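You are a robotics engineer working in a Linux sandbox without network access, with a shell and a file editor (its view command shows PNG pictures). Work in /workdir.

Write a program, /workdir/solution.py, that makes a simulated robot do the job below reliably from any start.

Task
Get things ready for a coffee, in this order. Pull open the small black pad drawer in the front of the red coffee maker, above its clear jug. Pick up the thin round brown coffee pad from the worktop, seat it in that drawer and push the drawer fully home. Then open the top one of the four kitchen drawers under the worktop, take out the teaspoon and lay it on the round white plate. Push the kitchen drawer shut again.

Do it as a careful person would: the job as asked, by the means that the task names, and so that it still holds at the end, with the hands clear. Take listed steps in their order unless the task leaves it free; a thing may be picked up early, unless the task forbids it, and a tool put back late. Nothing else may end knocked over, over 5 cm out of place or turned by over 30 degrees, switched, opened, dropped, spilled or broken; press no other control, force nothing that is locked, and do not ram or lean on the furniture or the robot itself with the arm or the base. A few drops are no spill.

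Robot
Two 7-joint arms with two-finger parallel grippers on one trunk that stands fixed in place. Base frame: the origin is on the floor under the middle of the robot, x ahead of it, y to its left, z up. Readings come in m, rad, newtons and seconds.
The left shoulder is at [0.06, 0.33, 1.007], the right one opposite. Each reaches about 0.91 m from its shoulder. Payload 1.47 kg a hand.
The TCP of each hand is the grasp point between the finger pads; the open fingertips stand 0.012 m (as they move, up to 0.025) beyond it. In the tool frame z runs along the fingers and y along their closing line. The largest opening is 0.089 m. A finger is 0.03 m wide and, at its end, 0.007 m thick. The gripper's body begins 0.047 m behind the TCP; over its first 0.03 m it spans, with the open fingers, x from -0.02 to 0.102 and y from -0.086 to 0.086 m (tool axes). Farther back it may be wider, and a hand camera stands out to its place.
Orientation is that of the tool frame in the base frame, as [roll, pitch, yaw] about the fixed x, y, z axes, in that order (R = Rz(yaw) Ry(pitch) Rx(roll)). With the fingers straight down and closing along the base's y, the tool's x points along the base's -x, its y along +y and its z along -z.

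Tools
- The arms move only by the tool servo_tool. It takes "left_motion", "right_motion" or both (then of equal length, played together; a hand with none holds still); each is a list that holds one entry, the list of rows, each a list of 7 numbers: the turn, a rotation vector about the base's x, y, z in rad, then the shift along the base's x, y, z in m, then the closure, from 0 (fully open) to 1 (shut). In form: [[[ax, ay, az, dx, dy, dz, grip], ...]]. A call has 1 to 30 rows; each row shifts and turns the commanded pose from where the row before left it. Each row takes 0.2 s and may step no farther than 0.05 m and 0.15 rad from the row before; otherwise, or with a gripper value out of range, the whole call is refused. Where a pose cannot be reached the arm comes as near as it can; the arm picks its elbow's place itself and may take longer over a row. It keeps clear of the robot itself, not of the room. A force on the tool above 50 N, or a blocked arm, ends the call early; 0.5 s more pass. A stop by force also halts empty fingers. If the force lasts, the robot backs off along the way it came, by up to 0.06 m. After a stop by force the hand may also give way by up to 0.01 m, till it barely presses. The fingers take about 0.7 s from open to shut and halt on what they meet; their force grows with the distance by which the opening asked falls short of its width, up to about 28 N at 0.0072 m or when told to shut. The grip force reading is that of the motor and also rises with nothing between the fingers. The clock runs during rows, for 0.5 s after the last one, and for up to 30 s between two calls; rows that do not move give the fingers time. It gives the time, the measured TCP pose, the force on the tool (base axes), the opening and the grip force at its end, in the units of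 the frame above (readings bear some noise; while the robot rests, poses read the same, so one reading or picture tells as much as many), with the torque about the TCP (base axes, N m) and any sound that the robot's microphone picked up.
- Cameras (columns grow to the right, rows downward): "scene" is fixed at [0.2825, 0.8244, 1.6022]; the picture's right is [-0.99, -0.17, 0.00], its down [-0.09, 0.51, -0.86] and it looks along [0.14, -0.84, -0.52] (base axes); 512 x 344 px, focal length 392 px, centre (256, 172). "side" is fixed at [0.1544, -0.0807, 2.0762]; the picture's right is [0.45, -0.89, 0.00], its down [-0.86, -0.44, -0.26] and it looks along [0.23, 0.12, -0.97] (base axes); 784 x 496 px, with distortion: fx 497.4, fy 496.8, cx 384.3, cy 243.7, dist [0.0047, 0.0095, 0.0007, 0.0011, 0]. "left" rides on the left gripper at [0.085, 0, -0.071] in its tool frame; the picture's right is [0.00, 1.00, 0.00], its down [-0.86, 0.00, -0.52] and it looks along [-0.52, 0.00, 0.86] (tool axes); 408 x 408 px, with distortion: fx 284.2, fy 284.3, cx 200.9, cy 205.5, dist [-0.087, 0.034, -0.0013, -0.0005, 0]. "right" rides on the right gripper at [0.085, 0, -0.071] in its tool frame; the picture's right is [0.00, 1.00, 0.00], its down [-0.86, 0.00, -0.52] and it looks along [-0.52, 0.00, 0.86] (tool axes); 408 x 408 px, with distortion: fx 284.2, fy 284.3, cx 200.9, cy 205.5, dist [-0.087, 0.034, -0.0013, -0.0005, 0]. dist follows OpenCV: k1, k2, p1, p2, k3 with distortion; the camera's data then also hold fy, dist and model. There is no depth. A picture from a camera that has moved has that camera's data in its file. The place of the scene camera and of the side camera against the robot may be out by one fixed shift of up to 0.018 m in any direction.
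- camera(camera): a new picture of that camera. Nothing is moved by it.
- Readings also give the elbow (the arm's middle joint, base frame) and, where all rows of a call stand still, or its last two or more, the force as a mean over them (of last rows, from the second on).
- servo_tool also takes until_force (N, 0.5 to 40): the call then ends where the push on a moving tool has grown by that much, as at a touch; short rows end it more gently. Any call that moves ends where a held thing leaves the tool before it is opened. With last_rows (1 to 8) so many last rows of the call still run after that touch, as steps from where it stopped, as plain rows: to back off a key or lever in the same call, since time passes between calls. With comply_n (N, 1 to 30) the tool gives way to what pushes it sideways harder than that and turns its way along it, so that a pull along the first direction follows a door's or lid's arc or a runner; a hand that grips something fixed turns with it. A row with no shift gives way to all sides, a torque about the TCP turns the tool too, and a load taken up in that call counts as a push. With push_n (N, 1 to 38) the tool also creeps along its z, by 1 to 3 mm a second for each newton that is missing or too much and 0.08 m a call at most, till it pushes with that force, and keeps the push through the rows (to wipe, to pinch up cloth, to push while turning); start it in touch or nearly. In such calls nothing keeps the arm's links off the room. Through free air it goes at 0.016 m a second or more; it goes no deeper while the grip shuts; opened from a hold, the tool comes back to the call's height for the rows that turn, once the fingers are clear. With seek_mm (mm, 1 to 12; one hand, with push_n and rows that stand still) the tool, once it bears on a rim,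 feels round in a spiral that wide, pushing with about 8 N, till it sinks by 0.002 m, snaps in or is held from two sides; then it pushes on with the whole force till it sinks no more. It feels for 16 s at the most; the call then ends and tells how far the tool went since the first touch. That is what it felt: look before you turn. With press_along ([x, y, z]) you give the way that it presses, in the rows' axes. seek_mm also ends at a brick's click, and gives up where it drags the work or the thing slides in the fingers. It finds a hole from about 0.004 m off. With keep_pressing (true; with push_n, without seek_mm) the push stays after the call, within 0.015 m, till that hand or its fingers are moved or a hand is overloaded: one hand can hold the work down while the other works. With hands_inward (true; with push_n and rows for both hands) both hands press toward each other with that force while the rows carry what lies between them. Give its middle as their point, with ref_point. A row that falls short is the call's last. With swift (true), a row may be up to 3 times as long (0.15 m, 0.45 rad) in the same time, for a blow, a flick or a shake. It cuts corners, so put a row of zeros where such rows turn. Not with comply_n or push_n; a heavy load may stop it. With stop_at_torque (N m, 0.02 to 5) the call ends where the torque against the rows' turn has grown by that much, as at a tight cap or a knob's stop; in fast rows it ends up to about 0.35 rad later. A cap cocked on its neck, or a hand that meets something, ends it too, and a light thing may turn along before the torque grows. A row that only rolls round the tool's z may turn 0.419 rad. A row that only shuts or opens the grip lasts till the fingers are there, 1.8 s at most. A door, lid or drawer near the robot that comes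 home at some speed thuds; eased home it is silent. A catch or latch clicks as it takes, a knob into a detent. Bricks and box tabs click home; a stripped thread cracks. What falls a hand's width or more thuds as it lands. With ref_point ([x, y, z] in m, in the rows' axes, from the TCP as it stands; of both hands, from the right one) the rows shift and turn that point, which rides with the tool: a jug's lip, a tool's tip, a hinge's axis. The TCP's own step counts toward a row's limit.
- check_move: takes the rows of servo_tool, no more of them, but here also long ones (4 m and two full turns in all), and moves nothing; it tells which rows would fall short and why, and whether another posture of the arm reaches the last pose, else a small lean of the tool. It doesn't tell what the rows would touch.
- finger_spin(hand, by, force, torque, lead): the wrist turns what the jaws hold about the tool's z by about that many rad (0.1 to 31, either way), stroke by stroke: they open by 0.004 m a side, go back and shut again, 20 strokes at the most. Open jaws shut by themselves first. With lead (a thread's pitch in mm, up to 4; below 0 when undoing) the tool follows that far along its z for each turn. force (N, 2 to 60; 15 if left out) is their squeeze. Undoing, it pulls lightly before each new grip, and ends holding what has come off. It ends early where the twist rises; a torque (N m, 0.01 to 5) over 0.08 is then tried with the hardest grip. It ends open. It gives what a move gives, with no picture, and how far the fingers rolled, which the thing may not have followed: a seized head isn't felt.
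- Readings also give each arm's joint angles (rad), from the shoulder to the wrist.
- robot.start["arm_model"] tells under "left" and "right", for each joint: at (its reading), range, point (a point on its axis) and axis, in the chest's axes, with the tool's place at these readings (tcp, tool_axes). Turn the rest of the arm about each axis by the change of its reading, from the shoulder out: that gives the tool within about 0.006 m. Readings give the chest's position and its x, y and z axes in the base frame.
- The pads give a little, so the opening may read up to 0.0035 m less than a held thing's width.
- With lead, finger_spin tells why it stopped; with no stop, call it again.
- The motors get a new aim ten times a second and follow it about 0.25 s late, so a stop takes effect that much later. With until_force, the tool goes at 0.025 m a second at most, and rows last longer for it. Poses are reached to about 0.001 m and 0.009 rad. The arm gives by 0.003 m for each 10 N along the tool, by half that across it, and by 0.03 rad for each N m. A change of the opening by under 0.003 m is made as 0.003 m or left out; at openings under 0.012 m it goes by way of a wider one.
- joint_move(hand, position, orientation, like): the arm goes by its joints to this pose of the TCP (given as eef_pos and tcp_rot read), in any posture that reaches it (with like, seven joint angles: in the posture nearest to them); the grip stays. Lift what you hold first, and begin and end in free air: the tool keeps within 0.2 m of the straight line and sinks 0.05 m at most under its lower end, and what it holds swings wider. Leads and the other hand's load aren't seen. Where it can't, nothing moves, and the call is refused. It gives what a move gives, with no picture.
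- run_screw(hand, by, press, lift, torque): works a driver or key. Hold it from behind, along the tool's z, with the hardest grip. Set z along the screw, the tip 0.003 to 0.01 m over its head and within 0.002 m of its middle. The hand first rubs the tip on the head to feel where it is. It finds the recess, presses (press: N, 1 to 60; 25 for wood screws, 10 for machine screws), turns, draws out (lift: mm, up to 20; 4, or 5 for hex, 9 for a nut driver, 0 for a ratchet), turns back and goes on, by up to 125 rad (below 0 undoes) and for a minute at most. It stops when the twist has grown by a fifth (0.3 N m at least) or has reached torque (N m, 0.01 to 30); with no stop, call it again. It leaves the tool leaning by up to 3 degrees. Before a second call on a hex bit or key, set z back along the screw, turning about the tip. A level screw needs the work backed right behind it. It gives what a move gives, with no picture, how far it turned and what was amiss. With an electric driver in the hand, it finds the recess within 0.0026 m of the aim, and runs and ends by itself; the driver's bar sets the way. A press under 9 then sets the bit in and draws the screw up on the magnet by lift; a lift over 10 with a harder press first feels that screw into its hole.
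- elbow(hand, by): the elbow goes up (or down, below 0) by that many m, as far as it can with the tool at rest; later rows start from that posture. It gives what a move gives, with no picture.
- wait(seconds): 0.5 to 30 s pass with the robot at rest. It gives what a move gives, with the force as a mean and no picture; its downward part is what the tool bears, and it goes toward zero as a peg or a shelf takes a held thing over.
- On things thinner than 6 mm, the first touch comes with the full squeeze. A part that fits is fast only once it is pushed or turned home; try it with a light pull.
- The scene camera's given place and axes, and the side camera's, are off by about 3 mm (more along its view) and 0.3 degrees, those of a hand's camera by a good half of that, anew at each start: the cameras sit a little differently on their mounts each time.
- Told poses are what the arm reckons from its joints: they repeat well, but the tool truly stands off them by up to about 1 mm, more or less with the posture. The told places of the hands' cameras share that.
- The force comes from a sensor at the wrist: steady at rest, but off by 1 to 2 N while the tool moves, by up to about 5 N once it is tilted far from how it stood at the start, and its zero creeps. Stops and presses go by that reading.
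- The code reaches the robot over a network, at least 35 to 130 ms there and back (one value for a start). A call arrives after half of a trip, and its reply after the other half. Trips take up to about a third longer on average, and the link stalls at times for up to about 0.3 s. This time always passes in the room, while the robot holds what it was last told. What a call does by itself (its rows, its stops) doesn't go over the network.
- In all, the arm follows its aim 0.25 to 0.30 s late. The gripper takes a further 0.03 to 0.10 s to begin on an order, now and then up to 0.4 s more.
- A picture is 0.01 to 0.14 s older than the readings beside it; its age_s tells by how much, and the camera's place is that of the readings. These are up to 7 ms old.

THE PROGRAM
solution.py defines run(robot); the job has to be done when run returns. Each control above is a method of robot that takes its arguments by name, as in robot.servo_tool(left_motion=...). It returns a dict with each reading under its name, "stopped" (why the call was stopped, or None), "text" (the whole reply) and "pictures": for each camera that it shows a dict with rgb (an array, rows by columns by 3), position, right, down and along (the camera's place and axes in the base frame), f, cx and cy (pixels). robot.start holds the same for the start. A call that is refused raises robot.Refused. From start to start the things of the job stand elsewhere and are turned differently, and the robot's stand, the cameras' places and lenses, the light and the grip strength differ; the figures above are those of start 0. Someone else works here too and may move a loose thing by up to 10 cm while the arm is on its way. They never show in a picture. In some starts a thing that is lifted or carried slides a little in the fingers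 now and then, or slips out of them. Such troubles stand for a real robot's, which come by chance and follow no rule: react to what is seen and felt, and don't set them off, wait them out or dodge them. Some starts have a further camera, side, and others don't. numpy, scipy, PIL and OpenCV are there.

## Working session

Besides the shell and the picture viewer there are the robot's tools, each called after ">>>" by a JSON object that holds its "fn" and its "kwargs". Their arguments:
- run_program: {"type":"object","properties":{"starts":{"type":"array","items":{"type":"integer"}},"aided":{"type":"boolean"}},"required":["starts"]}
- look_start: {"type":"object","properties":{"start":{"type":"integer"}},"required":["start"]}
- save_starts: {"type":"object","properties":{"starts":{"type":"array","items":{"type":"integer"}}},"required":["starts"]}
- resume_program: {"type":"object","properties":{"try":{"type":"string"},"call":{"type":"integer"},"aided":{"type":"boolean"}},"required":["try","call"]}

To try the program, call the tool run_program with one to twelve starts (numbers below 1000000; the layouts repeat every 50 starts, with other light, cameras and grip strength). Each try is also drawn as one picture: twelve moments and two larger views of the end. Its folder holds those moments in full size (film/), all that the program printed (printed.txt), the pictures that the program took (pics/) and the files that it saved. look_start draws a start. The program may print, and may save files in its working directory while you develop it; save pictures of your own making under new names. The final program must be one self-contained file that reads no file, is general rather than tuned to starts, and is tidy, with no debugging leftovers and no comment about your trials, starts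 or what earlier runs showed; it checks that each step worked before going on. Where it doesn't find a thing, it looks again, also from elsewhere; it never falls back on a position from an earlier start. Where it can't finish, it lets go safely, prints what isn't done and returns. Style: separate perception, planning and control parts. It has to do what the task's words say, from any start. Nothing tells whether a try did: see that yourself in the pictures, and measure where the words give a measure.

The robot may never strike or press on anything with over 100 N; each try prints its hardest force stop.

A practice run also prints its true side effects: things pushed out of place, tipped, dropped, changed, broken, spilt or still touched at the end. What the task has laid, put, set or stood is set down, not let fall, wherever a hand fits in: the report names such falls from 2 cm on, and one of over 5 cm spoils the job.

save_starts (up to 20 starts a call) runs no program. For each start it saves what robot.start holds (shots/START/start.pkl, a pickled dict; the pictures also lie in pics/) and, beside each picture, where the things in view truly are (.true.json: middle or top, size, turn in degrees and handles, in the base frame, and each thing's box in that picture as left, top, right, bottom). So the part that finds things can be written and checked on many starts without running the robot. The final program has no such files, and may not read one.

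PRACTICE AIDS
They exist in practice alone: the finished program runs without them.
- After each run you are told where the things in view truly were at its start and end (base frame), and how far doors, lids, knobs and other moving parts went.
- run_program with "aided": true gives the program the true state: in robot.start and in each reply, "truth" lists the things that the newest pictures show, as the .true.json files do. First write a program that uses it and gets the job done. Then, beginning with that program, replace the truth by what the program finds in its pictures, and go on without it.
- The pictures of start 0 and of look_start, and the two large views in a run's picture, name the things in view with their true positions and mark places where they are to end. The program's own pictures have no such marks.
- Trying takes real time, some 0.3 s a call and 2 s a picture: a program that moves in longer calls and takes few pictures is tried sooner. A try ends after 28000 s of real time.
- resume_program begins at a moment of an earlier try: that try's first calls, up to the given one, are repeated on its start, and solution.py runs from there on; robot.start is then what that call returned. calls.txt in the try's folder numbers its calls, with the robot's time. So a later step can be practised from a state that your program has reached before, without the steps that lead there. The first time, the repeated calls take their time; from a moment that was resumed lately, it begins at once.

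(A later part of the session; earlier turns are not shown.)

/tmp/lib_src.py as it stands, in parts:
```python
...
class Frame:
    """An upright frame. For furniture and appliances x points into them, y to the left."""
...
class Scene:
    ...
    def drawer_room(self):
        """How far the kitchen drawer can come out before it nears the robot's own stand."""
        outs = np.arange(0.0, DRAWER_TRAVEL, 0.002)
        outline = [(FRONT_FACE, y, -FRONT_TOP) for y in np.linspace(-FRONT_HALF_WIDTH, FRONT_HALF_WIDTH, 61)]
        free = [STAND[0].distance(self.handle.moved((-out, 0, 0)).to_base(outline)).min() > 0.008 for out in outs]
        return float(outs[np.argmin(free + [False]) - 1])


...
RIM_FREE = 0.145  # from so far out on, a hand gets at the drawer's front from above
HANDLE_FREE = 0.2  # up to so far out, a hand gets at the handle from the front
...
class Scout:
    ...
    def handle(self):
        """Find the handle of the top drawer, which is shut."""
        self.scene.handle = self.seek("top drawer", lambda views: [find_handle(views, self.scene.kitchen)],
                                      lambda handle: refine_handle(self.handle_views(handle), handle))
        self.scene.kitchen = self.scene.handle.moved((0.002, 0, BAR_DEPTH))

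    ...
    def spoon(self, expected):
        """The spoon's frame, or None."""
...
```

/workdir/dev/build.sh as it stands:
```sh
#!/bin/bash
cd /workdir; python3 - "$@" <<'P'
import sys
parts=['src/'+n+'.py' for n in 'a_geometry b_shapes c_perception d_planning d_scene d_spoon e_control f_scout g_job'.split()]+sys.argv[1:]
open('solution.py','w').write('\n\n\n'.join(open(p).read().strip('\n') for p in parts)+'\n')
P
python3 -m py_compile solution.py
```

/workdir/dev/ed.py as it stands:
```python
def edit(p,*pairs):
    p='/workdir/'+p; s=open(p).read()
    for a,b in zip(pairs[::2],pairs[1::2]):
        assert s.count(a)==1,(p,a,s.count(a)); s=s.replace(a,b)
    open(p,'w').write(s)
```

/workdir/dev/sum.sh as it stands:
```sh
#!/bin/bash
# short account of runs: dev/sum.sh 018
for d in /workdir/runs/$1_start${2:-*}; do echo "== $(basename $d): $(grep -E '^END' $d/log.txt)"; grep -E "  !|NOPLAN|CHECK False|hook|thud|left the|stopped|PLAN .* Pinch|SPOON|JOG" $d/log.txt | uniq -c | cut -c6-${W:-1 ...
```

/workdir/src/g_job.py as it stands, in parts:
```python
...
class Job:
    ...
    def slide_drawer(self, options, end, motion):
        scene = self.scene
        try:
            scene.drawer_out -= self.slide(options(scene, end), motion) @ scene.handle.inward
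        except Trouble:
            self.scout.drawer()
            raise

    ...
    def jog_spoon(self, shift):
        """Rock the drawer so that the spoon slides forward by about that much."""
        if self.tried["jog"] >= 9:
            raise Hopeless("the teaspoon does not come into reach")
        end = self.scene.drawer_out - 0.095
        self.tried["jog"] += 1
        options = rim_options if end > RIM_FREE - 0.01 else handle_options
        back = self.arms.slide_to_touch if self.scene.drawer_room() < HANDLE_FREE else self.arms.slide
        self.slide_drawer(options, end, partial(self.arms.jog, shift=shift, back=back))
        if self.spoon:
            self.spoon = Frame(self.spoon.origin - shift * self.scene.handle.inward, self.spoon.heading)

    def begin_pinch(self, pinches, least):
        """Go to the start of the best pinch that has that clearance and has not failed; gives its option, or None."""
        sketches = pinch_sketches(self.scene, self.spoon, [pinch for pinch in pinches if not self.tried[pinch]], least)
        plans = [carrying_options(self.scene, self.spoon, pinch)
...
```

>>> {"fn": "run_program", "kwargs": {"starts": [1001,1003,1004,1040,1006,1009,1013,1016,1023,1033,1044,1047], "aided": true}}

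```text
start 1001: the program ran to its end; ended at 518 s after 313 calls; force stops 0; side effects: none; picture: runs/062_start1001/film.png
truly, at the start (base frame, m): coffee maker pad drawer middle [0.54, -0.54, 1.09], slid to -0.0 (shut 0.0, open 0.115); coffee pad middle [0.542, -0.353, 0.915], turned -14.0 degrees; top cooker side unit drawer middle [0.649, -0.376, 0.778], slid to 0.0 (shut 0.0, open 0.475); plate 2h top [0.337, -0.476, 0.915], turned -132.0 degrees; plate middle [0.337, -0.476, 0.921], turned -132.0 degrees; coffee maker switch middle [0.414, -0.612, 0.943], turned to -10.0 degrees (shut -10.0, open 10.0); coffee jug middle [0.533, -0.533, 0.992], turned -135.0 degrees
truly, at the end (base frame, m): coffee maker pad drawer middle [0.539, -0.54, 1.09], slid to 0.0 (shut 0.0, open 0.115); coffee pad middle [0.546, -0.547, 1.089], turned 54.0 degrees; top cooker side unit drawer middle [0.649, -0.376, 0.778], slid to 0.0 (shut 0.0, open 0.475); teaspoon middle [0.333, -0.478, 0.928], turned -91.0 degrees; plate 2h top [0.337, -0.476, 0.915], turned -132.0 degrees; egg boiler switch middle [0.166, -0.818, 0.943], turned to -10.0 degrees (shut -10.0, open 10.0); egg boiler lid middle [0.234, -0.898, 1.023], turned -135.0 degrees; coffee maker switch middle [0.414, -0.613, 0.943], turned to -10.0 degrees (shut -10.0, open 10.0); plate middle [0.337, -0.476, 0.921], turned -132.0 degrees; coffee maker tank middle [0.493, -0.689, 1.01], turned -135.0 degrees; egg boiler middle [0.218, -0.882, 0.945], turned -135.0 degrees
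truly, parts that move: coffee maker pad drawer slides from 0 (shut) to 115 (open) mm: -0 at the start, -0 to 111.5 on the way, 0 at the end; top cooker side unit drawer slides from 0 (shut) to 475 (open) mm: 0 at the start, 0 to 191.2 on the way, 0 at the end; coffee maker switch turns from -10 (shut) to 10 (open) degrees: -10 at the start, -10 to -10 on the way, -10 at the end; egg boiler switch turns from -10 (shut) to 10 (open) degrees: -10 at the start, -10 to -10 on the way, -10 at the end; coffee maker socket switch turns from -10 (shut) to 10 (open) degrees: 10 at the start, 10 to 10 on the way, 10 at the end; toaster browning dial turns from 0 (shut) to 250 (open) degrees: 100 at the start, 100 to 100 on the way, 100 at the end; toaster cancel button slides from 0 (shut) to 2 (open) mm: -0 at the start, -0 to -0 on the way, -0 at the end; toaster lever slides from 0 (shut) to 76 (open) mm: -0 at the start, -0 to -0 on the way, -0 at the end
undone []

start 1003: the program ran to its end; ended at 453 s after 266 calls; force stops 0; side effects: none; picture: runs/062_start1003/film.png
truly, at the start (base frame, m): coffee maker pad drawer middle [0.858, 0.151, 1.09], slid to -0.0 (shut 0.0, open 0.115); coffee pad middle [0.651, 0.102, 0.915], turned -124.0 degrees; coffee basket top [0.866, 0.159, 1.083], turned -45.0 degrees; top cooker side unit drawer middle [0.694, 0.26, 0.778], slid to 0.0 (shut 0.0, open 0.475); plate 2h top [0.8, -0.084, 0.915], turned 45.0 degrees
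truly, at the end (base frame, m): coffee maker pad drawer middle [0.858, 0.152, 1.09], slid to 0.0 (shut 0.0, open 0.115); coffee pad middle [0.864, 0.156, 1.089], turned -134.0 degrees; top cooker side unit drawer middle [0.694, 0.26, 0.778], slid to 0.0 (shut 0.0, open 0.475); teaspoon middle [0.799, -0.084, 0.927], turned -126.0 degrees; plate 2h top [0.8, -0.084, 0.915], turned 45.0 degrees; kettle lid middle [0.321, 0.767, 1.125], turned to -0.0 degrees (shut 0.0, open 82.0); mug middle [0.061, 0.716, 0.956], turned -15.0 degrees; kettle middle [0.302, 0.787, 1.024], turned 135.0 degrees; kettle base middle [0.324, 0.765, 0.921], turned 135.0 degrees
truly, parts that move: coffee maker pad drawer slides from 0 (shut) to 115 (open) mm: -0 at the start, -0 to 111.4 on the way, 0 at the end; top cooker side unit drawer slides from 0 (shut) to 475 (open) mm: 0 at the start, 0 to 239 on the way, 0 at the end; coffee maker switch turns from -10 (shut) to 10 (open) degrees: -10 at the start, -10 to -10 on the way, -10 at the end; coffee maker socket switch turns from -10 (shut) to 10 (open) degrees: 10 at the start, 10 to 10 on the way, 10 at the end; toaster browning dial turns from 0 (shut) to 250 (open) degrees: 100 at the start, 100 to 100 on the way, 100 at the end; toaster cancel button slides from 0 (shut) to 2 (open) mm: -0 at the start, -0 to -0 on the way, -0 at the end; toaster lever slides from 0 (shut) to 76 (open) mm: -0 at the start, -0 to -0 on the way, -0 at the end; second cooker side unit drawer slides from 0 (shut) to 475 (open) mm: 0 at the start, 0 to 0 on the way, 0 at the end
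undone []

start 1004: the program ran to its end; ended at 332 s after 206 calls; force stops 0; side effects: none; picture: runs/062_start1004/film.png
truly, at the start (base frame, m): coffee maker pad drawer middle [0.54, -0.54, 1.09], slid to -0.0 (shut 0.0, open 0.115); coffee pad middle [0.518, -0.358, 0.915], turned -34.0 degrees; coffee basket top [0.548, -0.548, 1.083], turned -135.0 degrees; top cooker side unit drawer middle [0.649, -0.376, 0.778], slid to 0.0 (shut 0.0, open 0.475); plate 2h top [0.325, -0.487, 0.915], turned 52.0 degrees; plate middle [0.325, -0.487, 0.921], turned 52.0 degrees; coffee jug middle [0.533, -0.533, 0.992], turned -135.0 degrees; coffee maker switch middle [0.414, -0.612, 0.943], turned to -10.0 degrees (shut -10.0, open 10.0)
truly, at the end (base frame, m): coffee maker pad drawer middle [0.54, -0.54, 1.09], slid to 0.0 (shut 0.0, open 0.115); coffee pad middle [0.548, -0.547, 1.089], turned -15.0 degrees; coffee basket top [0.548, -0.548, 1.083], turned -135.0 degrees; top cooker side unit drawer middle [0.649, -0.376, 0.778], slid to 0.0 (shut 0.0, open 0.475); teaspoon middle [0.328, -0.486, 0.926], turned 126.0 degrees; plate 2h top [0.325, -0.487, 0.915], turned 52.0 degrees; egg boiler switch middle [0.166, -0.818, 0.943], turned to -10.0 degrees (shut -10.0, open 10.0); egg boiler lid middle [0.234, -0.898, 1.023], turned -135.0 degrees; plate middle [0.325, -0.487, 0.921], turned 52.0 degrees; coffee maker switch middle [0.414, -0.612, 0.943], turned to -10.0 degrees (shut -10.0, open 10.0); coffee maker tank middle [0.493, -0.688, 1.01], turned -135.0 degrees; egg boiler middle [0.218, -0.882, 0.945], turned -135.0 degrees
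truly, parts that move: coffee maker pad drawer slides from 0 (shut) to 115 (open) mm: -0 at the start, -0 to 112.1 on the way, 0 at the end; top cooker side unit drawer slides from 0 (shut) to 475 (open) mm: 0 at the start, 0 to 191.1 on the way, 0 at the end; coffee maker switch turns from -10 (shut) to 10 (open) degrees: -10 at the start, -10 to -10 on the way, -10 at the end; egg boiler switch turns from -10 (shut) to 10 (open) degrees: -10 at the start, -10 to -10 on the way, -10 at the end; coffee maker socket switch turns from -10 (shut) to 10 (open) degrees: 10 at the start, 10 to 10 on the way, 10 at the end; toaster browning dial turns from 0 (shut) to 250 (open) degrees: 100 at the start, 100 to 100 on the way, 100 at the end; toaster cancel button slides from 0 (shut) to 2 (open) mm: -0 at the start, -0 to -0 on the way, -0 at the end; toaster lever slides from 0 (shut) to 76 (open) mm: -0 at the start, -0 to -0 on the way, -0 at the end
undone []

start 1040: the program ran to its end; ended at 422 s after 242 calls; force stops 0; side effects: none; picture: runs/062_start1040/film.png
truly, at the start (base frame, m): coffee maker pad drawer middle [0.787, 0.222, 1.09], slid to -0.0 (shut 0.0, open 0.115); coffee pad middle [0.532, 0.156, 0.915], turned 139.0 degrees; top cooker side unit drawer middle [0.624, 0.331, 0.778], slid to 0.0 (shut 0.0, open 0.475); plate 2h top [0.774, -0.047, 0.915], turned -52.0 degrees; coffee pad dish middle [0.495, 0.283, 0.922], turned -45.0 degrees; toaster browning dial middle [0.44, 0.468, 0.948], turned to 100.0 degrees (shut 0.0, open 250.0); toaster cancel button middle [0.4, 0.513, 0.948], slid to -0.0 (shut 0.0, open 0.002)
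truly, at the end (base frame, m): coffee maker pad drawer middle [0.786, 0.222, 1.09], slid to -0.0 (shut 0.0, open 0.115); coffee pad middle [0.788, 0.229, 1.089], turned 92.0 degrees; top cooker side unit drawer middle [0.624, 0.331, 0.778], slid to 0.0 (shut 0.0, open 0.475); teaspoon middle [0.762, -0.043, 0.926], turned 46.0 degrees; plate 2h top [0.774, -0.047, 0.915], turned -52.0 degrees; kettle lid middle [0.25, 0.838, 1.125], turned to -0.0 degrees (shut 0.0, open 82.0); kettle middle [0.231, 0.858, 1.024], turned 135.0 degrees; mug middle [-0.01, 0.787, 0.956], turned -15.0 degrees; toaster lever middle [0.496, 0.566, 1.036], slid to -0.0 (shut 0.0, open 0.076); kettle base middle [0.253, 0.836, 0.921], turned 135.0 degrees; toaster browning dial middle [0.44, 0.468, 0.948], turned to 100.0 degrees (shut 0.0, open 250.0); toaster middle [0.518, 0.588, 1.005], turned -45.0 degrees
truly, parts that move: coffee maker pad drawer slides from 0 (shut) to 115 (open) mm: -0 at the start, -0 to 112.4 on the way, -0 at the end; top cooker side unit drawer slides from 0 (shut) to 475 (open) mm: 0 at the start, 0 to 155.2 on the way, 0 at the end; toaster browning dial turns from 0 (shut) to 250 (open) degrees: 100 at the start, 100 to 100 on the way, 100 at the end; toaster cancel button slides from 0 (shut) to 2 (open) mm: -0 at the start, -0 to -0 on the way, -0 at the end; kettle lid turns from 0 (shut) to 82 (open) degrees: -0 at the start, -0 to -0 on the way, -0 at the end; toaster lever slides from 0 (shut) to 76 (open) mm: -0 at the start, -0 to -0 on the way, -0 at the end; coffee maker switch turns from -10 (shut) to 10 (open) degrees: -10 at the start, -10 to -10 on the way, -10 at the end; coffee maker socket switch turns from -10 (shut) to 10 (open) degrees: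 10 at the start, 10 to 10 on the way, 10 at the end
undone []

start 1006: the program ran to its end; ended at 383 s after 230 calls; force stops 0; side effects: none; picture: runs/062_start1006/film.png
truly, at the start (base frame, m): coffee maker pad drawer middle [0.814, -0.05, 1.09], slid to -0.0 (shut 0.0, open 0.115); coffee pad middle [0.649, 0.086, 0.915], turned -45.0 degrees; coffee basket top [0.825, -0.05, 1.083], turned -90.0 degrees; top cooker side unit drawer middle [0.775, 0.143, 0.778], slid to 0.0 (shut 0.0, open 0.475); plate 2h top [0.62, -0.138, 0.915], turned -81.0 degrees
truly, at the end (base frame, m): coffee maker pad drawer middle [0.814, -0.05, 1.09], slid to 0.0 (shut 0.0, open 0.115); coffee pad middle [0.822, -0.051, 1.089], turned -91.0 degrees; top cooker side unit drawer middle [0.775, 0.143, 0.778], slid to 0.0 (shut 0.0, open 0.475); teaspoon middle [0.623, -0.135, 0.926], turned -114.0 degrees; plate 2h top [0.62, -0.138, 0.915], turned -81.0 degrees
truly, parts that move: coffee maker pad drawer slides from 0 (shut) to 115 (open) mm: -0 at the start, -0 to 111.6 on the way, 0 at the end; top cooker side unit drawer slides from 0 (shut) to 475 (open) mm: 0 at the start, 0 to 400.8 on the way, 0 at the end; coffee maker switch turns from -10 (shut) to 10 (open) degrees: -10 at the start, -10 to -10 on the way, -10 at the end; toaster browning dial turns from 0 (shut) to 250 (open) degrees: 100 at the start, 100 to 100 on the way, 100 at the end; coffee maker socket switch turns from -10 (shut) to 10 (open) degrees: 10 at the start, 10 to 10 on the way, 10 at the end; toaster lever slides from 0 (shut) to 76 (open) mm: -0 at the start, -0 to -0 on the way, -0 at the end; second cooker side unit drawer slides from 0 (shut) to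 475 (open) mm: 0 at the start, 0 to 0 on the way, 0 at the end; third cooker side unit drawer slides from 0 (shut) to 475 (open) mm: 0 at the start, 0 to 0 on the way, 0 at the end
undone []

start 1009: the program ran to its end; ended at 355 s after 204 calls; force stops 0; side effects: none; picture: runs/062_start1009/film.png
truly, at the start (base frame, m): coffee maker pad drawer middle [0.814, -0.1, 1.09], slid to -0.0 (shut 0.0, open 0.115); coffee pad middle [0.604, 0.04, 0.915], turned 12.0 degrees; coffee basket top [0.825, -0.1, 1.083], turned -90.0 degrees; top cooker side unit drawer middle [0.775, 0.093, 0.778], slid to 0.0 (shut 0.0, open 0.475); plate 2h top [0.65, -0.27, 0.915], turned 0.0 degrees
truly, at the end (base frame, m): coffee maker pad drawer middle [0.814, -0.099, 1.09], slid to 0.0 (shut 0.0, open 0.115); coffee pad middle [0.825, -0.094, 1.089], turned -51.0 degrees; top cooker side unit drawer middle [0.775, 0.093, 0.778], slid to 0.0 (shut 0.0, open 0.475); teaspoon middle [0.649, -0.269, 0.927], turned 125.0 degrees; plate 2h top [0.649, -0.27, 0.915], turned 0.0 degrees
truly, parts that move: coffee maker pad drawer slides from 0 (shut) to 115 (open) mm: -0 at the start, -0 to 110.6 on the way, 0 at the end; top cooker side unit drawer slides from 0 (shut) to 475 (open) mm: 0 at the start, 0 to 401 on the way, 0 at the end; toaster lever slides from 0 (shut) to 76 (open) mm: -0 at the start, -0 to -0 on the way, -0 at the end; toaster browning dial turns from 0 (shut) to 250 (open) degrees: 100 at the start, 100 to 100 on the way, 100 at the end; coffee maker switch turns from -10 (shut) to 10 (open) degrees: -10 at the start, -10 to -10 on the way, -10 at the end; coffee maker socket switch turns from -10 (shut) to 10 (open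) degrees: 10 at the start, 10 to 10 on the way, 10 at the end; second cooker side unit drawer slides from 0 (shut) to 475 (open) mm: 0 at the start, 0 to 0 on the way, 0 at the end; third cooker side unit drawer slides from 0 (shut) to 475 (open) mm: 0 at the start, 0 to 0 on the way, 0 at the end
undone []

start 1013: the program ran to its end; ended at 368 s after 210 calls; force stops 0; side effects: none; picture: runs/062_start1013/film.png
truly, at the start (base frame, m): coffee maker pad drawer middle [0.814, -0.05, 1.09], slid to -0.0 (shut 0.0, open 0.115); coffee pad middle [0.623, 0.066, 0.915], turned -124.0 degrees; coffee basket top [0.825, -0.05, 1.083], turned -90.0 degrees; top cooker side unit drawer middle [0.775, 0.143, 0.778], slid to 0.0 (shut 0.0, open 0.475); plate 2h top [0.65, -0.22, 0.915], turned 0.0 degrees
truly, at the end (base frame, m): coffee maker pad drawer middle [0.813, -0.051, 1.09], slid to 0.0 (shut 0.0, open 0.115); coffee pad middle [0.825, -0.048, 1.089], turned -123.0 degrees; top cooker side unit drawer middle [0.775, 0.143, 0.778], slid to 0.0 (shut 0.0, open 0.475); teaspoon middle [0.653, -0.22, 0.926], turned 158.0 degrees; plate 2h top [0.65, -0.22, 0.915], turned 0.0 degrees
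truly, parts that move: coffee maker pad drawer slides from 0 (shut) to 115 (open) mm: -0 at the start, -0 to 111.6 on the way, 0 at the end; top cooker side unit drawer slides from 0 (shut) to 475 (open) mm: 0 at the start, 0 to 400.3 on the way, 0 at the end; coffee maker switch turns from -10 (shut) to 10 (open) degrees: -10 at the start, -10 to -10 on the way, -10 at the end; toaster browning dial turns from 0 (shut) to 250 (open) degrees: 100 at the start, 100 to 100 on the way, 100 at the end; coffee maker socket switch turns from -10 (shut) to 10 (open) degrees: 10 at the start, 10 to 10 on the way, 10 at the end; toaster cancel button slides from 0 (shut) to 2 (open) mm: -0 at the start, -0 to -0 on the way, -0 at the end; second cooker side unit drawer slides from 0 (shut) to 475 (open) mm: 0 at the start, 0 to 0 on the way, 0 at the end; toaster lever slides from 0 (shut) to 76 (open) mm: -0 at the start, -0 to -0 on the way, -0 at the end
undone []

start 1016: the program ran to its end; ended at 417 s after 238 calls; force stops 0; side effects: none; picture: runs/062_start1016/film.png
truly, at the start (base frame, m): coffee maker pad drawer middle [0.764, -0.05, 1.09], slid to -0.0 (shut 0.0, open 0.115); coffee pad middle [0.519, 0.085, 0.915], turned 168.0 degrees; coffee basket top [0.775, -0.05, 1.083], turned -90.0 degrees; top cooker side unit drawer middle [0.725, 0.143, 0.778], slid to 0.0 (shut 0.0, open 0.475); plate 2h top [0.6, -0.22, 0.915], turned 0.0 degrees
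truly, at the end (base frame, m): coffee maker pad drawer middle [0.764, -0.05, 1.09], slid to 0.0 (shut 0.0, open 0.115); coffee pad middle [0.777, -0.051, 1.089], turned 122.0 degrees; top cooker side unit drawer middle [0.725, 0.143, 0.778], slid to 0.0 (shut 0.0, open 0.475); teaspoon middle [0.598, -0.216, 0.926], turned -24.0 degrees; plate 2h top [0.6, -0.22, 0.915], turned 0.0 degrees
truly, parts that move: coffee maker pad drawer slides from 0 (shut) to 115 (open) mm: -0 at the start, -0 to 110.2 on the way, 0 at the end; top cooker side unit drawer slides from 0 (shut) to 475 (open) mm: 0 at the start, 0 to 347.4 on the way, 0 at the end; egg boiler switch turns from -10 (shut) to 10 (open) degrees: -10 at the start, -10 to -10 on the way, -10 at the end; coffee maker switch turns from -10 (shut) to 10 (open) degrees: -10 at the start, -10 to -10 on the way, -10 at the end; coffee maker socket switch turns from -10 (shut) to 10 (open) degrees: 10 at the start, 10 to 10 on the way, 10 at the end; toaster browning dial turns from 0 (shut) to 250 (open) degrees: 100 at the start, 100 to 100 on the way, 100 at the end; toaster cancel button slides from 0 (shut) to 2 (open) mm: -0 at the start, -0 to -0 on the way, -0 at the end; second cooker side unit drawer slides from 0 (shut) to 475 (open) mm: 0 at the start, 0 to 0 on the way, 0 at the end
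undone []

start 1023: the program ran to its end; ended at 355 s after 213 calls; force stops 0; side effects: none; picture: runs/062_start1023/film.png
truly, at the start (base frame, m): coffee maker pad drawer middle [0.914, 0.0, 1.09], slid to -0.0 (shut 0.0, open 0.115); coffee pad middle [0.782, 0.127, 0.915], turned -131.0 degrees; coffee basket top [0.925, 0.0, 1.083], turned -90.0 degrees; top cooker side unit drawer middle [0.875, 0.193, 0.778], slid to 0.0 (shut 0.0, open 0.475); plate 2h top [0.75, -0.17, 0.915], turned 0.0 degrees
truly, at the end (base frame, m): coffee maker pad drawer middle [0.914, 0.0, 1.09], slid to 0.0 (shut 0.0, open 0.115); coffee pad middle [0.926, 0.002, 1.089], turned -153.0 degrees; top cooker side unit drawer middle [0.875, 0.193, 0.778], slid to 0.0 (shut 0.0, open 0.475); teaspoon middle [0.761, -0.17, 0.926], turned -116.0 degrees; plate 2h top [0.75, -0.17, 0.915], turned 0.0 degrees
truly, parts that move: coffee maker pad drawer slides from 0 (shut) to 115 (open) mm: -0 at the start, -0 to 111.1 on the way, 0 at the end; top cooker side unit drawer slides from 0 (shut) to 475 (open) mm: 0 at the start, 0 to 422.4 on the way, 0 at the end; coffee maker switch turns from -10 (shut) to 10 (open) degrees: -10 at the start, -10 to -10 on the way, -10 at the end; coffee maker socket switch turns from -10 (shut) to 10 (open) degrees: 10 at the start, 10 to 10 on the way, 10 at the end; toaster browning dial turns from 0 (shut) to 250 (open) degrees: 100 at the start, 100 to 100 on the way, 100 at the end; toaster lever slides from 0 (shut) to 76 (open) mm: -0 at the start, -0 to -0 on the way, -0 at the end; second cooker side unit drawer slides from 0 (shut) to 475 (open) mm: 0 at the start, 0 to 0 on the way, 0 at the end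; third cooker side unit drawer slides from 0 (shut) to 475 (open) mm: 0 at the start, 0 to 0 on the way, 0 at the end
undone []

start 1033: the program ran to its end; ended at 397 s after 216 calls; force stops 0; side effects: none; picture: runs/062_start1033/film.png
truly, at the start (base frame, m): coffee maker pad drawer middle [0.864, 0.05, 1.09], slid to -0.0 (shut 0.0, open 0.115); coffee pad middle [0.643, 0.182, 0.915], turned -32.0 degrees; coffee basket top [0.875, 0.05, 1.083], turned -90.0 degrees; top cooker side unit drawer middle [0.825, 0.243, 0.778], slid to 0.0 (shut 0.0, open 0.475); plate 2h top [0.655, -0.183, 0.915], turned 0.0 degrees
truly, at the end (base frame, m): coffee maker pad drawer middle [0.863, 0.052, 1.09], slid to 0.0 (shut 0.0, open 0.115); coffee pad middle [0.871, 0.056, 1.089], turned -77.0 degrees; top cooker side unit drawer middle [0.825, 0.243, 0.778], slid to 0.0 (shut 0.0, open 0.475); teaspoon middle [0.651, -0.184, 0.926], turned 26.0 degrees; plate 2h top [0.655, -0.183, 0.915], turned 0.0 degrees
truly, parts that move: coffee maker pad drawer slides from 0 (shut) to 115 (open) mm: -0 at the start, -0 to 110.8 on the way, 0 at the end; top cooker side unit drawer slides from 0 (shut) to 475 (open) mm: 0 at the start, 0 to 418.7 on the way, 0 at the end; coffee maker switch turns from -10 (shut) to 10 (open) degrees: -10 at the start, -10 to -10 on the way, -10 at the end; coffee maker socket switch turns from -10 (shut) to 10 (open) degrees: 10 at the start, 10 to 10 on the way, 10 at the end; toaster browning dial turns from 0 (shut) to 250 (open) degrees: 100 at the start, 100 to 100 on the way, 100 at the end; egg boiler switch turns from -10 (shut) to 10 (open) degrees: -10 at the start, -10 to -10 on the way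, -10 at the end; second cooker side unit drawer slides from 0 (shut) to 475 (open) mm: 0 at the start, 0 to 0 on the way, 0 at the end; toaster lever slides from 0 (shut) to 76 (open) mm: -0 at the start, -0 to -0 on the way, -0 at the end
undone []

start 1044: the program ran to its end; ended at 415 s after 240 calls; force stops 0; side effects: none; picture: runs/062_start1044/film.png
truly, at the start (base frame, m): coffee maker pad drawer middle [0.764, 0.0, 1.09], slid to -0.0 (shut 0.0, open 0.115); coffee pad middle [0.574, 0.128, 0.915], turned 36.0 degrees; coffee basket top [0.775, 0.0, 1.083], turned -90.0 degrees; top cooker side unit drawer middle [0.725, 0.193, 0.778], slid to 0.0 (shut 0.0, open 0.475); plate 2h top [0.554, -0.083, 0.915], turned 92.0 degrees; plate middle [0.554, -0.083, 0.921], turned 92.0 degrees
truly, at the end (base frame, m): coffee maker pad drawer middle [0.764, 0.001, 1.09], slid to 0.0 (shut 0.0, open 0.115); coffee pad middle [0.774, -0.001, 1.089], turned 81.0 degrees; top cooker side unit drawer middle [0.725, 0.193, 0.778], slid to 0.0 (shut 0.0, open 0.475); teaspoon middle [0.552, -0.081, 0.926], turned -155.0 degrees; plate 2h top [0.554, -0.083, 0.915], turned 92.0 degrees
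truly, parts that move: coffee maker pad drawer slides from 0 (shut) to 115 (open) mm: -0 at the start, -0 to 111.3 on the way, 0 at the end; top cooker side unit drawer slides from 0 (shut) to 475 (open) mm: 0 at the start, 0 to 350.5 on the way, 0 at the end; coffee maker switch turns from -10 (shut) to 10 (open) degrees: -10 at the start, -10 to -10 on the way, -10 at the end; egg boiler switch turns from -10 (shut) to 10 (open) degrees: -10 at the start, -10 to -10 on the way, -10 at the end; toaster browning dial turns from 0 (shut) to 250 (open) degrees: 100 at the start, 100 to 100 on the way, 100 at the end; toaster lever slides from 0 (shut) to 76 (open) mm: -0 at the start, -0 to -0 on the way, -0 at the end; coffee maker socket switch turns from -10 (shut) to 10 (open) degrees: 10 at the start, 10 to 10 on the way, 10 at the end; second cooker side unit drawer slides from 0 (shut) to 475 (open) mm: 0 at the start, 0 to 0 on the way, 0 at the end
undone []

start 1047: the program ran to its end; ended at 448 s after 264 calls; force stops 0; side effects: none; picture: runs/062_start1047/film.png
truly, at the start (base frame, m): coffee maker pad drawer middle [0.814, -0.05, 1.09], slid to -0.0 (shut 0.0, open 0.115); coffee pad middle [0.663, 0.071, 0.915], turned 163.0 degrees; coffee basket top [0.825, -0.05, 1.083], turned -90.0 degrees; top cooker side unit drawer middle [0.775, 0.143, 0.778], slid to 0.0 (shut 0.0, open 0.475); plate 2h top [0.628, -0.312, 0.915], turned 87.0 degrees
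truly, at the end (base frame, m): coffee maker pad drawer middle [0.814, -0.049, 1.09], slid to 0.0 (shut 0.0, open 0.115); coffee pad middle [0.825, -0.049, 1.089], turned -115.0 degrees; top cooker side unit drawer middle [0.775, 0.143, 0.778], slid to 0.0 (shut 0.0, open 0.475); teaspoon middle [0.624, -0.31, 0.926], turned -42.0 degrees; plate 2h top [0.628, -0.312, 0.915], turned 87.0 degrees
truly, parts that move: coffee maker pad drawer slides from 0 (shut) to 115 (open) mm: -0 at the start, -0 to 109.8 on the way, 0 at the end; top cooker side unit drawer slides from 0 (shut) to 475 (open) mm: 0 at the start, 0 to 399.1 on the way, 0 at the end; coffee maker switch turns from -10 (shut) to 10 (open) degrees: -10 at the start, -10 to -10 on the way, -10 at the end; toaster browning dial turns from 0 (shut) to 250 (open) degrees: 100 at the start, 100 to 100 on the way, 100 at the end; coffee maker socket switch turns from -10 (shut) to 10 (open) degrees: 10 at the start, 10 to 10 on the way, 10 at the end; toaster cancel button slides from 0 (shut) to 2 (open) mm: -0 at the start, -0 to -0 on the way, -0 at the end; toaster lever slides from 0 (shut) to 76 (open) mm: -0 at the start, -0 to -0 on the way, -0 at the end; second cooker side unit drawer slides from 0 (shut) to 475 (open) mm: 0 at the start, 0 to 0 on the way, 0 at the end
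Trying to seat the coffee pad in its drawer: the pad did not get to the drawer.
Trying to lay the teaspoon on the plate: the teaspoon did not come up.
undone []
```

```bash
cd /workdir; mkdir -p old/src_062; cp src/* old/src_062/; W=120 dev/sum.sh 062
```

```text
== 062_start1001: END [] cpu 100
 1   SPOON err ([2, -1, -6], 0) spoon [54, -56, -31] yaw -20 tilt 0 out 191
 1   JOG 92 out 192
 1 CHECK False
 1   SPOON err ([3, -2, -6], -3) spoon [-40, -59, -31] yaw -17 tilt 18 out 192
 1   NOPLAN begin_wedged_pinch 0
 1   JOG 70 out 193
 1 CHECK False
 1   SPOON err ([4, -2, -6], 0) spoon [-55, -59, -31] yaw -17 tilt 18 out 193
 1   SPOON err ([4, -1, -6], -1) spoon [-55, -59, -31] yaw -17 tilt 18 out 193
 1   JOG -15 out 194
 1 CHECK False
 1   SPOON err ([2, -2, -6], -1) spoon [-55, -59, -31] yaw -17 tilt 18 out 194
 1   JOG -16 out 195
 1 CHECK False
 1   SPOON err ([3, -2, -6], -1) spoon [-55, -59, -31] yaw -17 tilt 18 out 195
 1   JOG -15 out 195
 1 CHECK False
 1   SPOON err ([2, -2, -6], -2) spoon [-55, -59, -31] yaw -17 tilt 18 out 195
 1   PLAN right Pinch [-0.028, 0.175, -0.14, 0.0, 0.209, 0.0] 6.12 free 5 cpu 93
== 062_start1003: END [] cpu 70
 1   SPOON err ([4, -2, -5], 1) spoon [77, -144, -32] yaw -108 tilt 18 out 238
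 1   JOG 134 out 237
 1 CHECK False
 1   SPOON err ([1, -2, -5], 1) spoon [-16, -134, -32] yaw -126 tilt 13 out 237
 1   SPOON err ([0, -2, -5], 0) spoon [-16, -134, -32] yaw -126 tilt 13 out 237
 1   JOG 41 out 237
 1 CHECK False
 1   SPOON err ([2, -3, -5], -1) spoon [-56, -128, -32] yaw -133 tilt 18 out 237
 1   PLAN right Pinch [0.005, -0.524, 0.0, 0.0, 0.0, 0.0] 1.24 free 22 cpu 61
== 062_start1004: END [] cpu 63
 1      slide_home r t 104.6 p [484, -484, 1102] F [-1.1, 1.0, -0.3] w 0.04 FELT heard: thud
 1   SPOON err ([1, 0, -10], -1) spoon [-49, -32, -27] yaw 110 tilt 0 out 190
 1   JOG -15 out 190
 1 CHECK False
 1   SPOON err ([3, 0, -10], 1) spoon [-40, -32, -27] yaw 109 tilt 13 out 190
 1   PLAN right Pinch [0.005, 0.0, -0.14, 3.142, 0.209, 0.0] 4.5 free 6 cpu 54
== 062_start1006: END [] cpu 61
 1 CHECK False
 1      slide_home l t 130.0 p [738, -51, 1106] F [-1.4, 1.2, 0.3] w 0.0399 FELT heard: thud
 1   SPOON err ([1, -3, -8], 1) spoon [-144, -157, -29] yaw -115 tilt 0 out 401
 1   PLAN right Pinch [-0.012, 0.0, 0.0, 0.0, 0.0, 0.0] 0.0 free 48 cpu 53
== 062_start1009: END [] cpu 61
 1   SPOON err ([1, 2, -8], -2) spoon [-146, -155, -29] yaw 127 tilt 0 out 402
 1   PLAN right Pinch [-0.012, 0.0, 0.0, 3.142, 0.0, 0.0] 0.0 free 43 cpu 52
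== 062_start1013: END [] cpu 61
 1      slide_home l t 100.4 p [739, -51, 1101] F [-2.1, -0.6, 0.0] w 0.04 FELT heard: thud
 1   SPOON err ([4, 1, -8], 0) spoon [-138, -72, -29] yaw 159 tilt 0 out 400
 1   PLAN right Pinch [-0.012, 0.0, 0.0, 0.0, 0.0, 0.0] 0.0 free 26 cpu 52
== 062_start1016: END [] cpu 66
 1   SPOON err ([0, -2, -4], 3) spoon [54, 71, -33] yaw -28 tilt 5 out 345
 1   JOG 153 out 344
 1 CHECK False
 1   SPOON err ([1, -1, -4], -2) spoon [-42, 71, -33] yaw -25 tilt 18 out 344
 1   SPOON err ([3, 0, -4], -2) spoon [-42, 71, -33] yaw -25 tilt 18 out 344
 1   PLAN right Pinch [-0.012, 0.262, 0.0, 0.0, 0.0, 0.0] 0.27 free 19 cpu 55
== 062_start1023: END [] cpu 50
 1   SPOON err ([3, 0, -4], -1) spoon [-79, -77, -33] yaw -125 tilt 18 out 422
 1   PLAN right Pinch [-0.012, -0.262, 0.0, 3.142, 0.0, 0.0] 0.26 free 33 cpu 42
== 062_start1033: END [] cpu 59
 1   SPOON err ([5, 1, -10], 1) spoon [-242, -117, -27] yaw -72 tilt 13 out 421
 2   NOPLAN begin_pinch 26
 1   PLAN right Pinch [-0.012, 0.262, 0.0, 3.142, 0.0, 0.0] 0.79 free 41 cpu 51
== 062_start1040: END [] cpu 65
 1      slide_home l t 119.6 p [729, 167, 1104] F [3.9, -3.2, -0.7] w 0.04 FELT heard: thud
 1   SPOON err None spoon [48, -178, -30] yaw 21 tilt 0 out 155
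 1   NOPLAN view 24
 1   JOG 100 out 156
 1 CHECK False
 1   SPOON err ([4, -2, -7], 2) spoon [-23, -174, -30] yaw 21 tilt 13 out 156
 1   PLAN right Pinch [-0.024, 0.297, 0.0, 0.0, 0.0, 1.0] 2.09 free 4 cpu 57
== 062_start1044: END [] cpu 70
 1      slide_home l t 104.6 p [689, 2, 1103] F [-1.7, -1.7, -1.2] w 0.0399 FELT heard: thud
 1   SPOON err ([4, 1, -6], 3) spoon [38, -19, -31] yaw -118 tilt 5 out 353
 1   JOG 137 out 353
 1 CHECK False
 1   SPOON err ([2, 3, -6], 2) spoon [-46, -9, -31] yaw -134 tilt 13 out 353
 1   SPOON err ([2, 2, -6], 2) spoon [-46, -9, -31] yaw -134 tilt 13 out 353
 1   PLAN left Pinch [-0.012, -0.524, 0.0, 3.142, 0.0, 0.0] 0.63 free 21 cpu 59
== 062_start1047: END [] cpu 72
 1      carry_pad l t 70.0 p [655, 110, 1051] F [0.4, -0.4, -0.4] w 0.0 stopped in row 5 (left hand): the held thin
 1 CHECK False
 1   SPOON err ([1, 0, -8], 0) spoon [-31, -110, -29] yaw -41 tilt 0 out 400
 1   PLAN right Pinch [-0.012, 0.524, 0.0, 0.0, 0.0, 0.0] 0.63 free 31 cpu 41
 1      ascend r t 283.8 p [461, 49, 857] F [-0.8, -1.7, 0.6] w 0.0 stopped in row 19 (right hand): the held thing 
 1 CHECK False
 1   SPOON err ([2, -1, -8], 2) spoon [-66, -91, -29] yaw -42 tilt 13 out 400
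 1   PLAN right Pinch [-0.012, 0.0, 0.0, 0.0, 0.0, 0.0] 0.0 free 24 cpu 63
      1 Trying to seat the coffee pad in its drawer: the pad did not get to the drawer.
      1 Trying to lay the teaspoon on the plate: the teaspoon did not come up.
```

```bash
cd /workdir; grep -B5 -A5 "thud" runs/062_start1004/log.txt runs/062_start1013/log.txt | cut -d/ -f3- | cut -c1-140; grep -h -A7 "STEP push the pad" runs/062_start1009/log.txt runs/062_start1016/log.txt| cut -c1-140
```

```text
log.txt-     set_width r t 89.9 p [370, -370, 1151] F [0.0, -0.1, 0.2] w 0.0619 
log.txt-     slide r t 94.1 p [404, -405, 1102] F [-0.1, -0.2, 0.0] w 0.0619 
log.txt-     set_width r t 95.8 p [404, -405, 1102] F [-0.5, -0.1, 0.2] w 0.04 
log.txt-     clamp r t 96.5 p [404, -405, 1102] F [-1.2, 0.6, 0.6] w 0.04 
log.txt-     slide_home r t 101.3 p [476, -476, 1102] F [-1.5, 1.1, 0.0] w 0.04 
log.txt:     slide_home r t 104.6 p [484, -484, 1102] F [-1.1, 1.0, -0.3] w 0.04 FELT heard: thud
log.txt-     slide_home r t 106.0 p [484, -484, 1102] F [-4.1, 3.7, -0.3] w 0.04 
log.txt-     set_width r t 107.5 p [484, -484, 1102] F [-0.1, -0.2, -0.3] w 0.0625 
log.txt-     set_width r t 111.5 p [319, -416, 1220] F [0.0, -0.2, -0.1] w 0.0887 
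log.txt-   view 11_maker.pkl right
log.txt-   view 12_maker.pkl right
--
log.txt-     set_width l t 84.6 p [566, -52, 1136] F [-0.3, -0.7, 0.2] w 0.062 
log.txt-     slide l t 88.9 p [627, -51, 1100] F [-0.4, -0.6, -0.1] w 0.062 
log.txt-     set_width l t 90.6 p [626, -51, 1101] F [-0.7, -3.5, -0.2] w 0.04 
log.txt-     clamp l t 91.4 p [626, -51, 1101] F [-1.5, -1.1, 0.0] w 0.04 
log.txt-     slide_home l t 96.0 p [722, -51, 1101] F [-3.0, -0.8, -0.1] w 0.04 
log.txt:     slide_home l t 100.4 p [739, -51, 1101] F [-2.1, -0.6, 0.0] w 0.04 FELT heard: thud
log.txt-     slide_home l t 101.8 p [739, -51, 1101] F [-8.9, 2.3, -0.1] w 0.04 
log.txt-     set_width l t 103.2 p [739, -51, 1101] F [-0.3, -0.9, 0.1] w 0.0624 
log.txt-     set_width l t 108.7 p [528, -113, 1163] F [-0.3, -1.1, 0.0] w 0.0888 
log.txt-   view 11_maker.pkl left
log.txt-   view 12_maker.pkl left
STEP push the pad drawer home 1 t 93.9
     set_width r t 96.4 p [565, -98, 1136] F [0.2, -0.1, 0.0] w 0.0616 
     slide r t 100.6 p [626, -98, 1101] F [0.1, -0.2, -0.1] w 0.0616 
     set_width r t 102.4 p [626, -99, 1101] F [-0.8, 0.4, -0.3] w 0.04 
     clamp r t 103.2 p [626, -99, 1101] F [0.5, 0.6, -0.2] w 0.04 
     slide_home r t 108.0 p [726, -99, 1101] F [-3.0, -2.2, 0.0] w 0.04 
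     slide_home r t 111.2 p [737, -99, 1101] F [0.5, -1.3, -0.3] w 0.04 FELT
     slide_home r t 112.6 p [737, -98, 1101] F [-8.2, -2.5, -0.2] w 0.04 
--
STEP push the pad drawer home 1 t 84.2
     set_width r t 86.7 p [516, -51, 1136] F [0.3, 0.0, 0.1] w 0.0621 
     slide r t 91.0 p [577, -51, 1101] F [0.2, -0.3, 0.4] w 0.0621 
     set_width r t 92.8 p [576, -51, 1102] F [-1.1, -0.6, 0.9] w 0.04 
     clamp r t 93.6 p [576, -51, 1102] F [1.2, -0.4, 0.2] w 0.04 
     slide_home r t 98.4 p [675, -50, 1102] F [-3.1, -0.6, -0.1] w 0.04 
     slide_home r t 101.6 p [687, -50, 1101] F [-0.2, 0.6, 0.2] w 0.04 FELT
     slide_home r t 103.0 p [687, -50, 1101] F [-6.5, -1.7, 0.0] w 0.04 
```

```bash
cd /workdir; cat src/f_scout.py
```

```text
# ======================================================================================
# Looking: where to point the cameras, and what to conclude from their pictures
# ======================================================================================

def around(reach):
    return [(-reach, reach)] * 2


class Scout:
    """Finds things roughly in wide views and then exactly from near, and keeps the scene up to date."""
    WORKTOP = (0.0, 0.45), (-0.9, 0.9)
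    NEARBY = around(0.12)  # a loose thing may have been moved meanwhile
    HINT, SURE = 0.11, 0.21  # scores of a match with the spoon's shape

    def __init__(self, mover, pictures):
        self.mover, self.arms, self.scene = mover, mover.arms, mover.scene
        self.fixed = [camera for camera in pictures if camera not in HANDS]
        self.wide = [self.arms.seen(camera, pictures[camera]) for camera in (*HANDS, *self.fixed)]
        self.last_seen = {}

    def look(self, frame, target, *eyes):
        view = self.mover.view(frame.to_base(target), frame.to_base(eyes))
        if view is None:
            raise Trouble("no hand gets to where its camera has to look from")
        return view

    def surveys(self):
        """Sets of wide views: those at hand, and then new ones from other places along the worktop."""
        yield self.wide
        kitchen = self.scene.kitchen
        for places in ((-0.2, 0.2), (0.45, 0.0, -0.45)):
            self.mover.park_both()
            views = [self.arms.view(camera) for camera in self.fixed]
            for y in np.add(places, kitchen.to_local(BASE.origin)[1]):
                eyes = kitchen.to_base([(-0.22, y, 0.4), (-0.28, y, 0.33)])
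                views.append(self.mover.view(kitchen.to_base((0.08, y, 0)), eyes))
            self.wide = [view for view in views[::-1] if view]
            yield self.wide

    def seek(self, name, spot, confirm):
        """Try where a thing was last seen, then the places that spot(views) gives, till confirm(place) finds it."""
        def places():
            yield self.last_seen.get(name)
            for views in self.surveys():
                yield from spot(views)

        for place in places():
            with suppress(Trouble):
                if place is not None and (found := confirm(place)) is not None:
                    self.last_seen[name] = found
                    return found
        raise Trouble(f"the {name} is nowhere to be seen")

    def worktop(self):
        """Find the worktop's edge from where the hands start. It has to leave room for the robot's stand."""
        for tilt, shift in ((0, -0.06), (-25, 0.06), (50, -0.06)):
            pairs = []
            for hand in HANDS:
                position, axes = self.arms.pose(hand)
                first = Pose(position, turn("y", rad(tilt)) @ axes)
                pairs.append([self.arms.view_from(hand, pose) for pose in (first, first.shifted((shift, 0, 0)))])
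            kitchen = find_worktop(pairs)
            if kitchen and kitchen.to_local(block(STAND[0].low, STAND[0].high, 0.0))[:, 0].max() < 0.06:
                self.scene.kitchen = refine_edge([view for pair in pairs for view in pair], kitchen)
                return self.mover.park_both()
        raise Trouble("the worktop is nowhere to be seen")

    def maker(self):
        """Find the coffee maker, and how far its basket is out."""
        def confirm(maker):
            self.scene.maker = maker
            views = [self.look(maker, (-0.05, -0.02, 0.13), (-0.36, y, 0.34), (-0.42, y, 0.3)) for y in (-0.08, 0.08)]
            maker = find_maker(views, kitchen)
            maker = maker and refine_maker(views, maker)
            basket = maker and find_basket(views[-1], maker)
            if basket:
                self.scene.maker, self.scene.basket_out = maker, -maker.to_local(basket.origin)[0]
                self.scene.kitchen = kitchen.moved(kitchen.to_local(maker.origin) * UP)
                return maker
            return None

        kitchen = self.scene.kitchen
        self.seek("coffee maker", lambda views: [find_maker(views, kitchen)], confirm)

    def basket(self):
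        """Look into the basket from near; gives where the pad lies in or on it, or None."""
        for aside in (0.0, 0.06):
            maker = self.scene.maker
            eyes = (-0.245, aside, 0.38), (-0.3, aside, 0.36), (-0.36, aside, 0.34)
            view = self.look(maker, (-0.1, 0, BASKET_FLOOR), *eyes)
            if basket := find_basket(view, maker):
                x, y, _ = maker.to_local(basket.origin)
                self.scene.maker, self.scene.basket_out = maker.moved((0, y, 0)), -x
                inside = view.within(basket.to_base(block(*BASKET_BOWL, 0.0)))
                return find_pad(inside, basket.moved(BASKET_FLOOR * UP), around(0.03), 0.25)
            self.maker()
        raise Trouble("the pad drawer is not to be seen")

    def on_worktop(self, point):
        return Frame(np.append(point[:2], self.scene.kitchen.origin[2]), self.scene.kitchen.heading)

    def pad(self):
        """The point under the pad, and points on the rims of the things round it."""
        def spot(wide):
            return (find_pad(view, kitchen, self.WORKTOP, 0.55) for view in wide)

        def confirm(point):
            place = self.on_worktop(point)
            eyes = clear_eyes(place, place.to_base(PAD_BODY), self.scene.screens(place.origin))
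            views.append(self.look(place, (0, 0, 0), *eyes))
            return find_pad(views[-1], place, self.NEARBY, 0.45)

        views, kitchen = [], self.scene.kitchen
        pad = self.seek("coffee pad", spot, confirm)
        return pad, find_rims(views[-1], kitchen, pad + PAD_BODY, self.scene.basket_boxes())

    def propped_pad(self):
        """The pad's pose and the rims round it if it leans or lies on something near where it was; else None."""
        place = self.on_worktop(self.last_seen["coffee pad"])
        eyes = partial(clear_eyes, place, place.to_base(PAD_BODY), self.scene.screens(place.origin))
        with suppress(Trouble):
            views = [self.look(place, (0, 0, 0), *eyes(side * np.array([60, 85, 35]))) for side in (1, -1)]
            pad = find_fallen_pad(views, place, self.NEARBY)
            if pad and place.to_local(body := pad.carry(CENTRED_PAD))[:, 2].max() > PAD_THICKNESS + 0.014:
                return pad, find_rims(views[0], self.scene.kitchen, body, self.scene.basket_boxes())
        return None

    def pad_ahead(self, hand, pad):
        """The pad's place as the hand that is about to take it sees it, if it can; or None."""
        if hand in self.mover.dazzled:
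            return pad
        return find_pad(self.arms.view(hand), self.on_worktop(pad), self.NEARBY, 0.4)

    def plate(self):
        """Find the plate; gives the spoon's frame if that lies on it."""
        def spot(wide):
            return (find_plate(view, self.scene.kitchen, self.WORKTOP, 0.55) for view in wide)

        def confirm(place):
            views.append(self.look(self.on_worktop(place), (0, 0, 0), (-0.12, 0, 0.29), (-0.22, 0, 0.3)))
            return find_plate(views[-1], self.on_worktop(place), self.NEARBY, 0.5)

        views = []
        plate = self.on_worktop(self.seek("plate", spot, confirm)).moved(PLATE_FLOOR * UP)
        self.scene.plate = plate.origin
        inside = views[-1].within(plate.to_base(PLATE_BODY * (0.95, 0.95, 1)))
        return find_spoon([inside], plate, around(0.15), [], self.SURE)

    def plate_below(self, hand):
        """The plate's middle as the hand over it sees it, or else as a fixed camera does."""
        for camera in (hand, *self.fixed):
            middle = find_plate(self.arms.view(camera), self.on_worktop(self.scene.plate), self.NEARBY, 0.4)
            if middle is not None:
                return middle + PLATE_FLOOR * UP
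        raise Trouble("the plate is no longer where it was")

    def handle_views(self, handle):
        return [self.look(handle, (0, 0, 0), (-0.12, 0, 0.28), (-0.16, 0, 0.28)),
                self.look(handle, (0, 0, -0.02), (-0.2, 0, 0.1), (-0.2, 0, 0.15), (-0.13, 0, 0.15))]

    def handle(self):
        """Find the handle of the top drawer, which is shut."""
        self.scene.handle = self.seek("top drawer", lambda views: [find_handle(views, self.scene.kitchen)],
                                      lambda handle: refine_handle(self.handle_views(handle), handle))
        self.scene.kitchen = self.scene.handle.moved((0.002, 0, BAR_DEPTH))

    def drawer(self):
        """See how far the kitchen drawer is out."""
        handle = find_drawer(self.handle_views(self.scene.drawer()), self.scene.handle)
        if handle is None:
            raise Trouble("the drawer's handle is not to be seen")
        self.scene.drawer_out = -self.scene.handle.to_local(handle.origin)[0]

    def spoon_near(self, spoon, least):
        """The spoon's frame from a near view that would show all of it if it lay there, or None."""
        place, screens = Frame(spoon.origin, self.scene.kitchen.heading), self.scene.screens(spoon.origin)
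        with suppress(Trouble):
            view = self.look(place, (0, 0, 0), *clear_eyes(place, spoon.to_base(SPOON_OUTLINE), screens))
            return find_spoon([view], place, self.scene.spans(place.origin, 0.15), screens, least)
        return None

    def glimpses(self, expected):
        """Frames at which the spoon may lie: where it is expected, on the drawer's floor, and near the plate."""
        scene = self.scene
        yield expected
        floor = scene.handle.moved(TRAY_FLOOR * UP)
        front = max(-0.27, TRAY_FRONT - scene.drawer_out)
        for middle, height in ((front / 2 + 0.02, 0.337), (0.12, 0.2)):
            with suppress(Trouble):
                views = [self.look(floor, (middle, y, 0), (front, y, height), (front + 0.05, y, height))
                         for y in (-0.11, 0.11)]
                yield find_spoon(views, floor, scene.spans(floor.origin, 1.0), scene.screens(floor.origin), self.HINT)
        for aside in (0.12, -0.12) if expected else ():
            y = scene.kitchen.to_local(scene.plate)[1] + aside
            yield self.spoon_near(scene.kitchen.moved((0.1, y, 0)), self.HINT)

    def spoon(self, expected):
        """The spoon's frame, or None."""
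        for place in filter(None, self.glimpses(expected)):
            spoon = self.spoon_near(place, self.SURE)
            if spoon and np.linalg.norm(spoon.origin - place.origin) > 0.04:
                spoon = self.spoon_near(spoon, self.SURE)
            if spoon:
                return spoon
        return None
```

```bash
cd /workdir; cat > /tmp/e.py <<'E'
import sys; sys.path.insert(0,'dev')
from ed import edit
edit('src/g_job.py',
'''        end = self.scene.drawer_out - 0.095
        self.tried["jog"] += 1
        options = rim_options if end > RIM_FREE - 0.01 else handle_options
        back = self.arms.slide_to_touch if self.scene.drawer_room() < HANDLE_FREE else self.arms.slide
        self.slide_drawer(options, end, partial(self.arms.jog, shift=shift, back=back))
        if self.spoon:
            self.spoon = Frame(self.spoon.origin - shift * self.scene.handle.inward, self.spoon.heading)
''','''        self.tried["jog"] += 1
        scene, out = self.scene, self.scene.drawer_out
        end = out - 0.095
        options = rim_options if end > RIM_FREE - 0.01 else handle_options
        back = self.arms.slide_to_touch if scene.drawer_room() < HANDLE_FREE else self.arms.slide
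        self.slide_drawer(options, end, partial(self.arms.jog, shift=shift, back=back))
        scene.drawer_out = min(scene.drawer_out, out)
        if self.spoon:
            self.spoon = Frame(self.spoon.origin - shift * scene.handle.inward, self.spoon.heading)
''')
E
python3 /tmp/e.py; dev/build.sh dev/hooks2.py; echo ok
```

```text
ok
```

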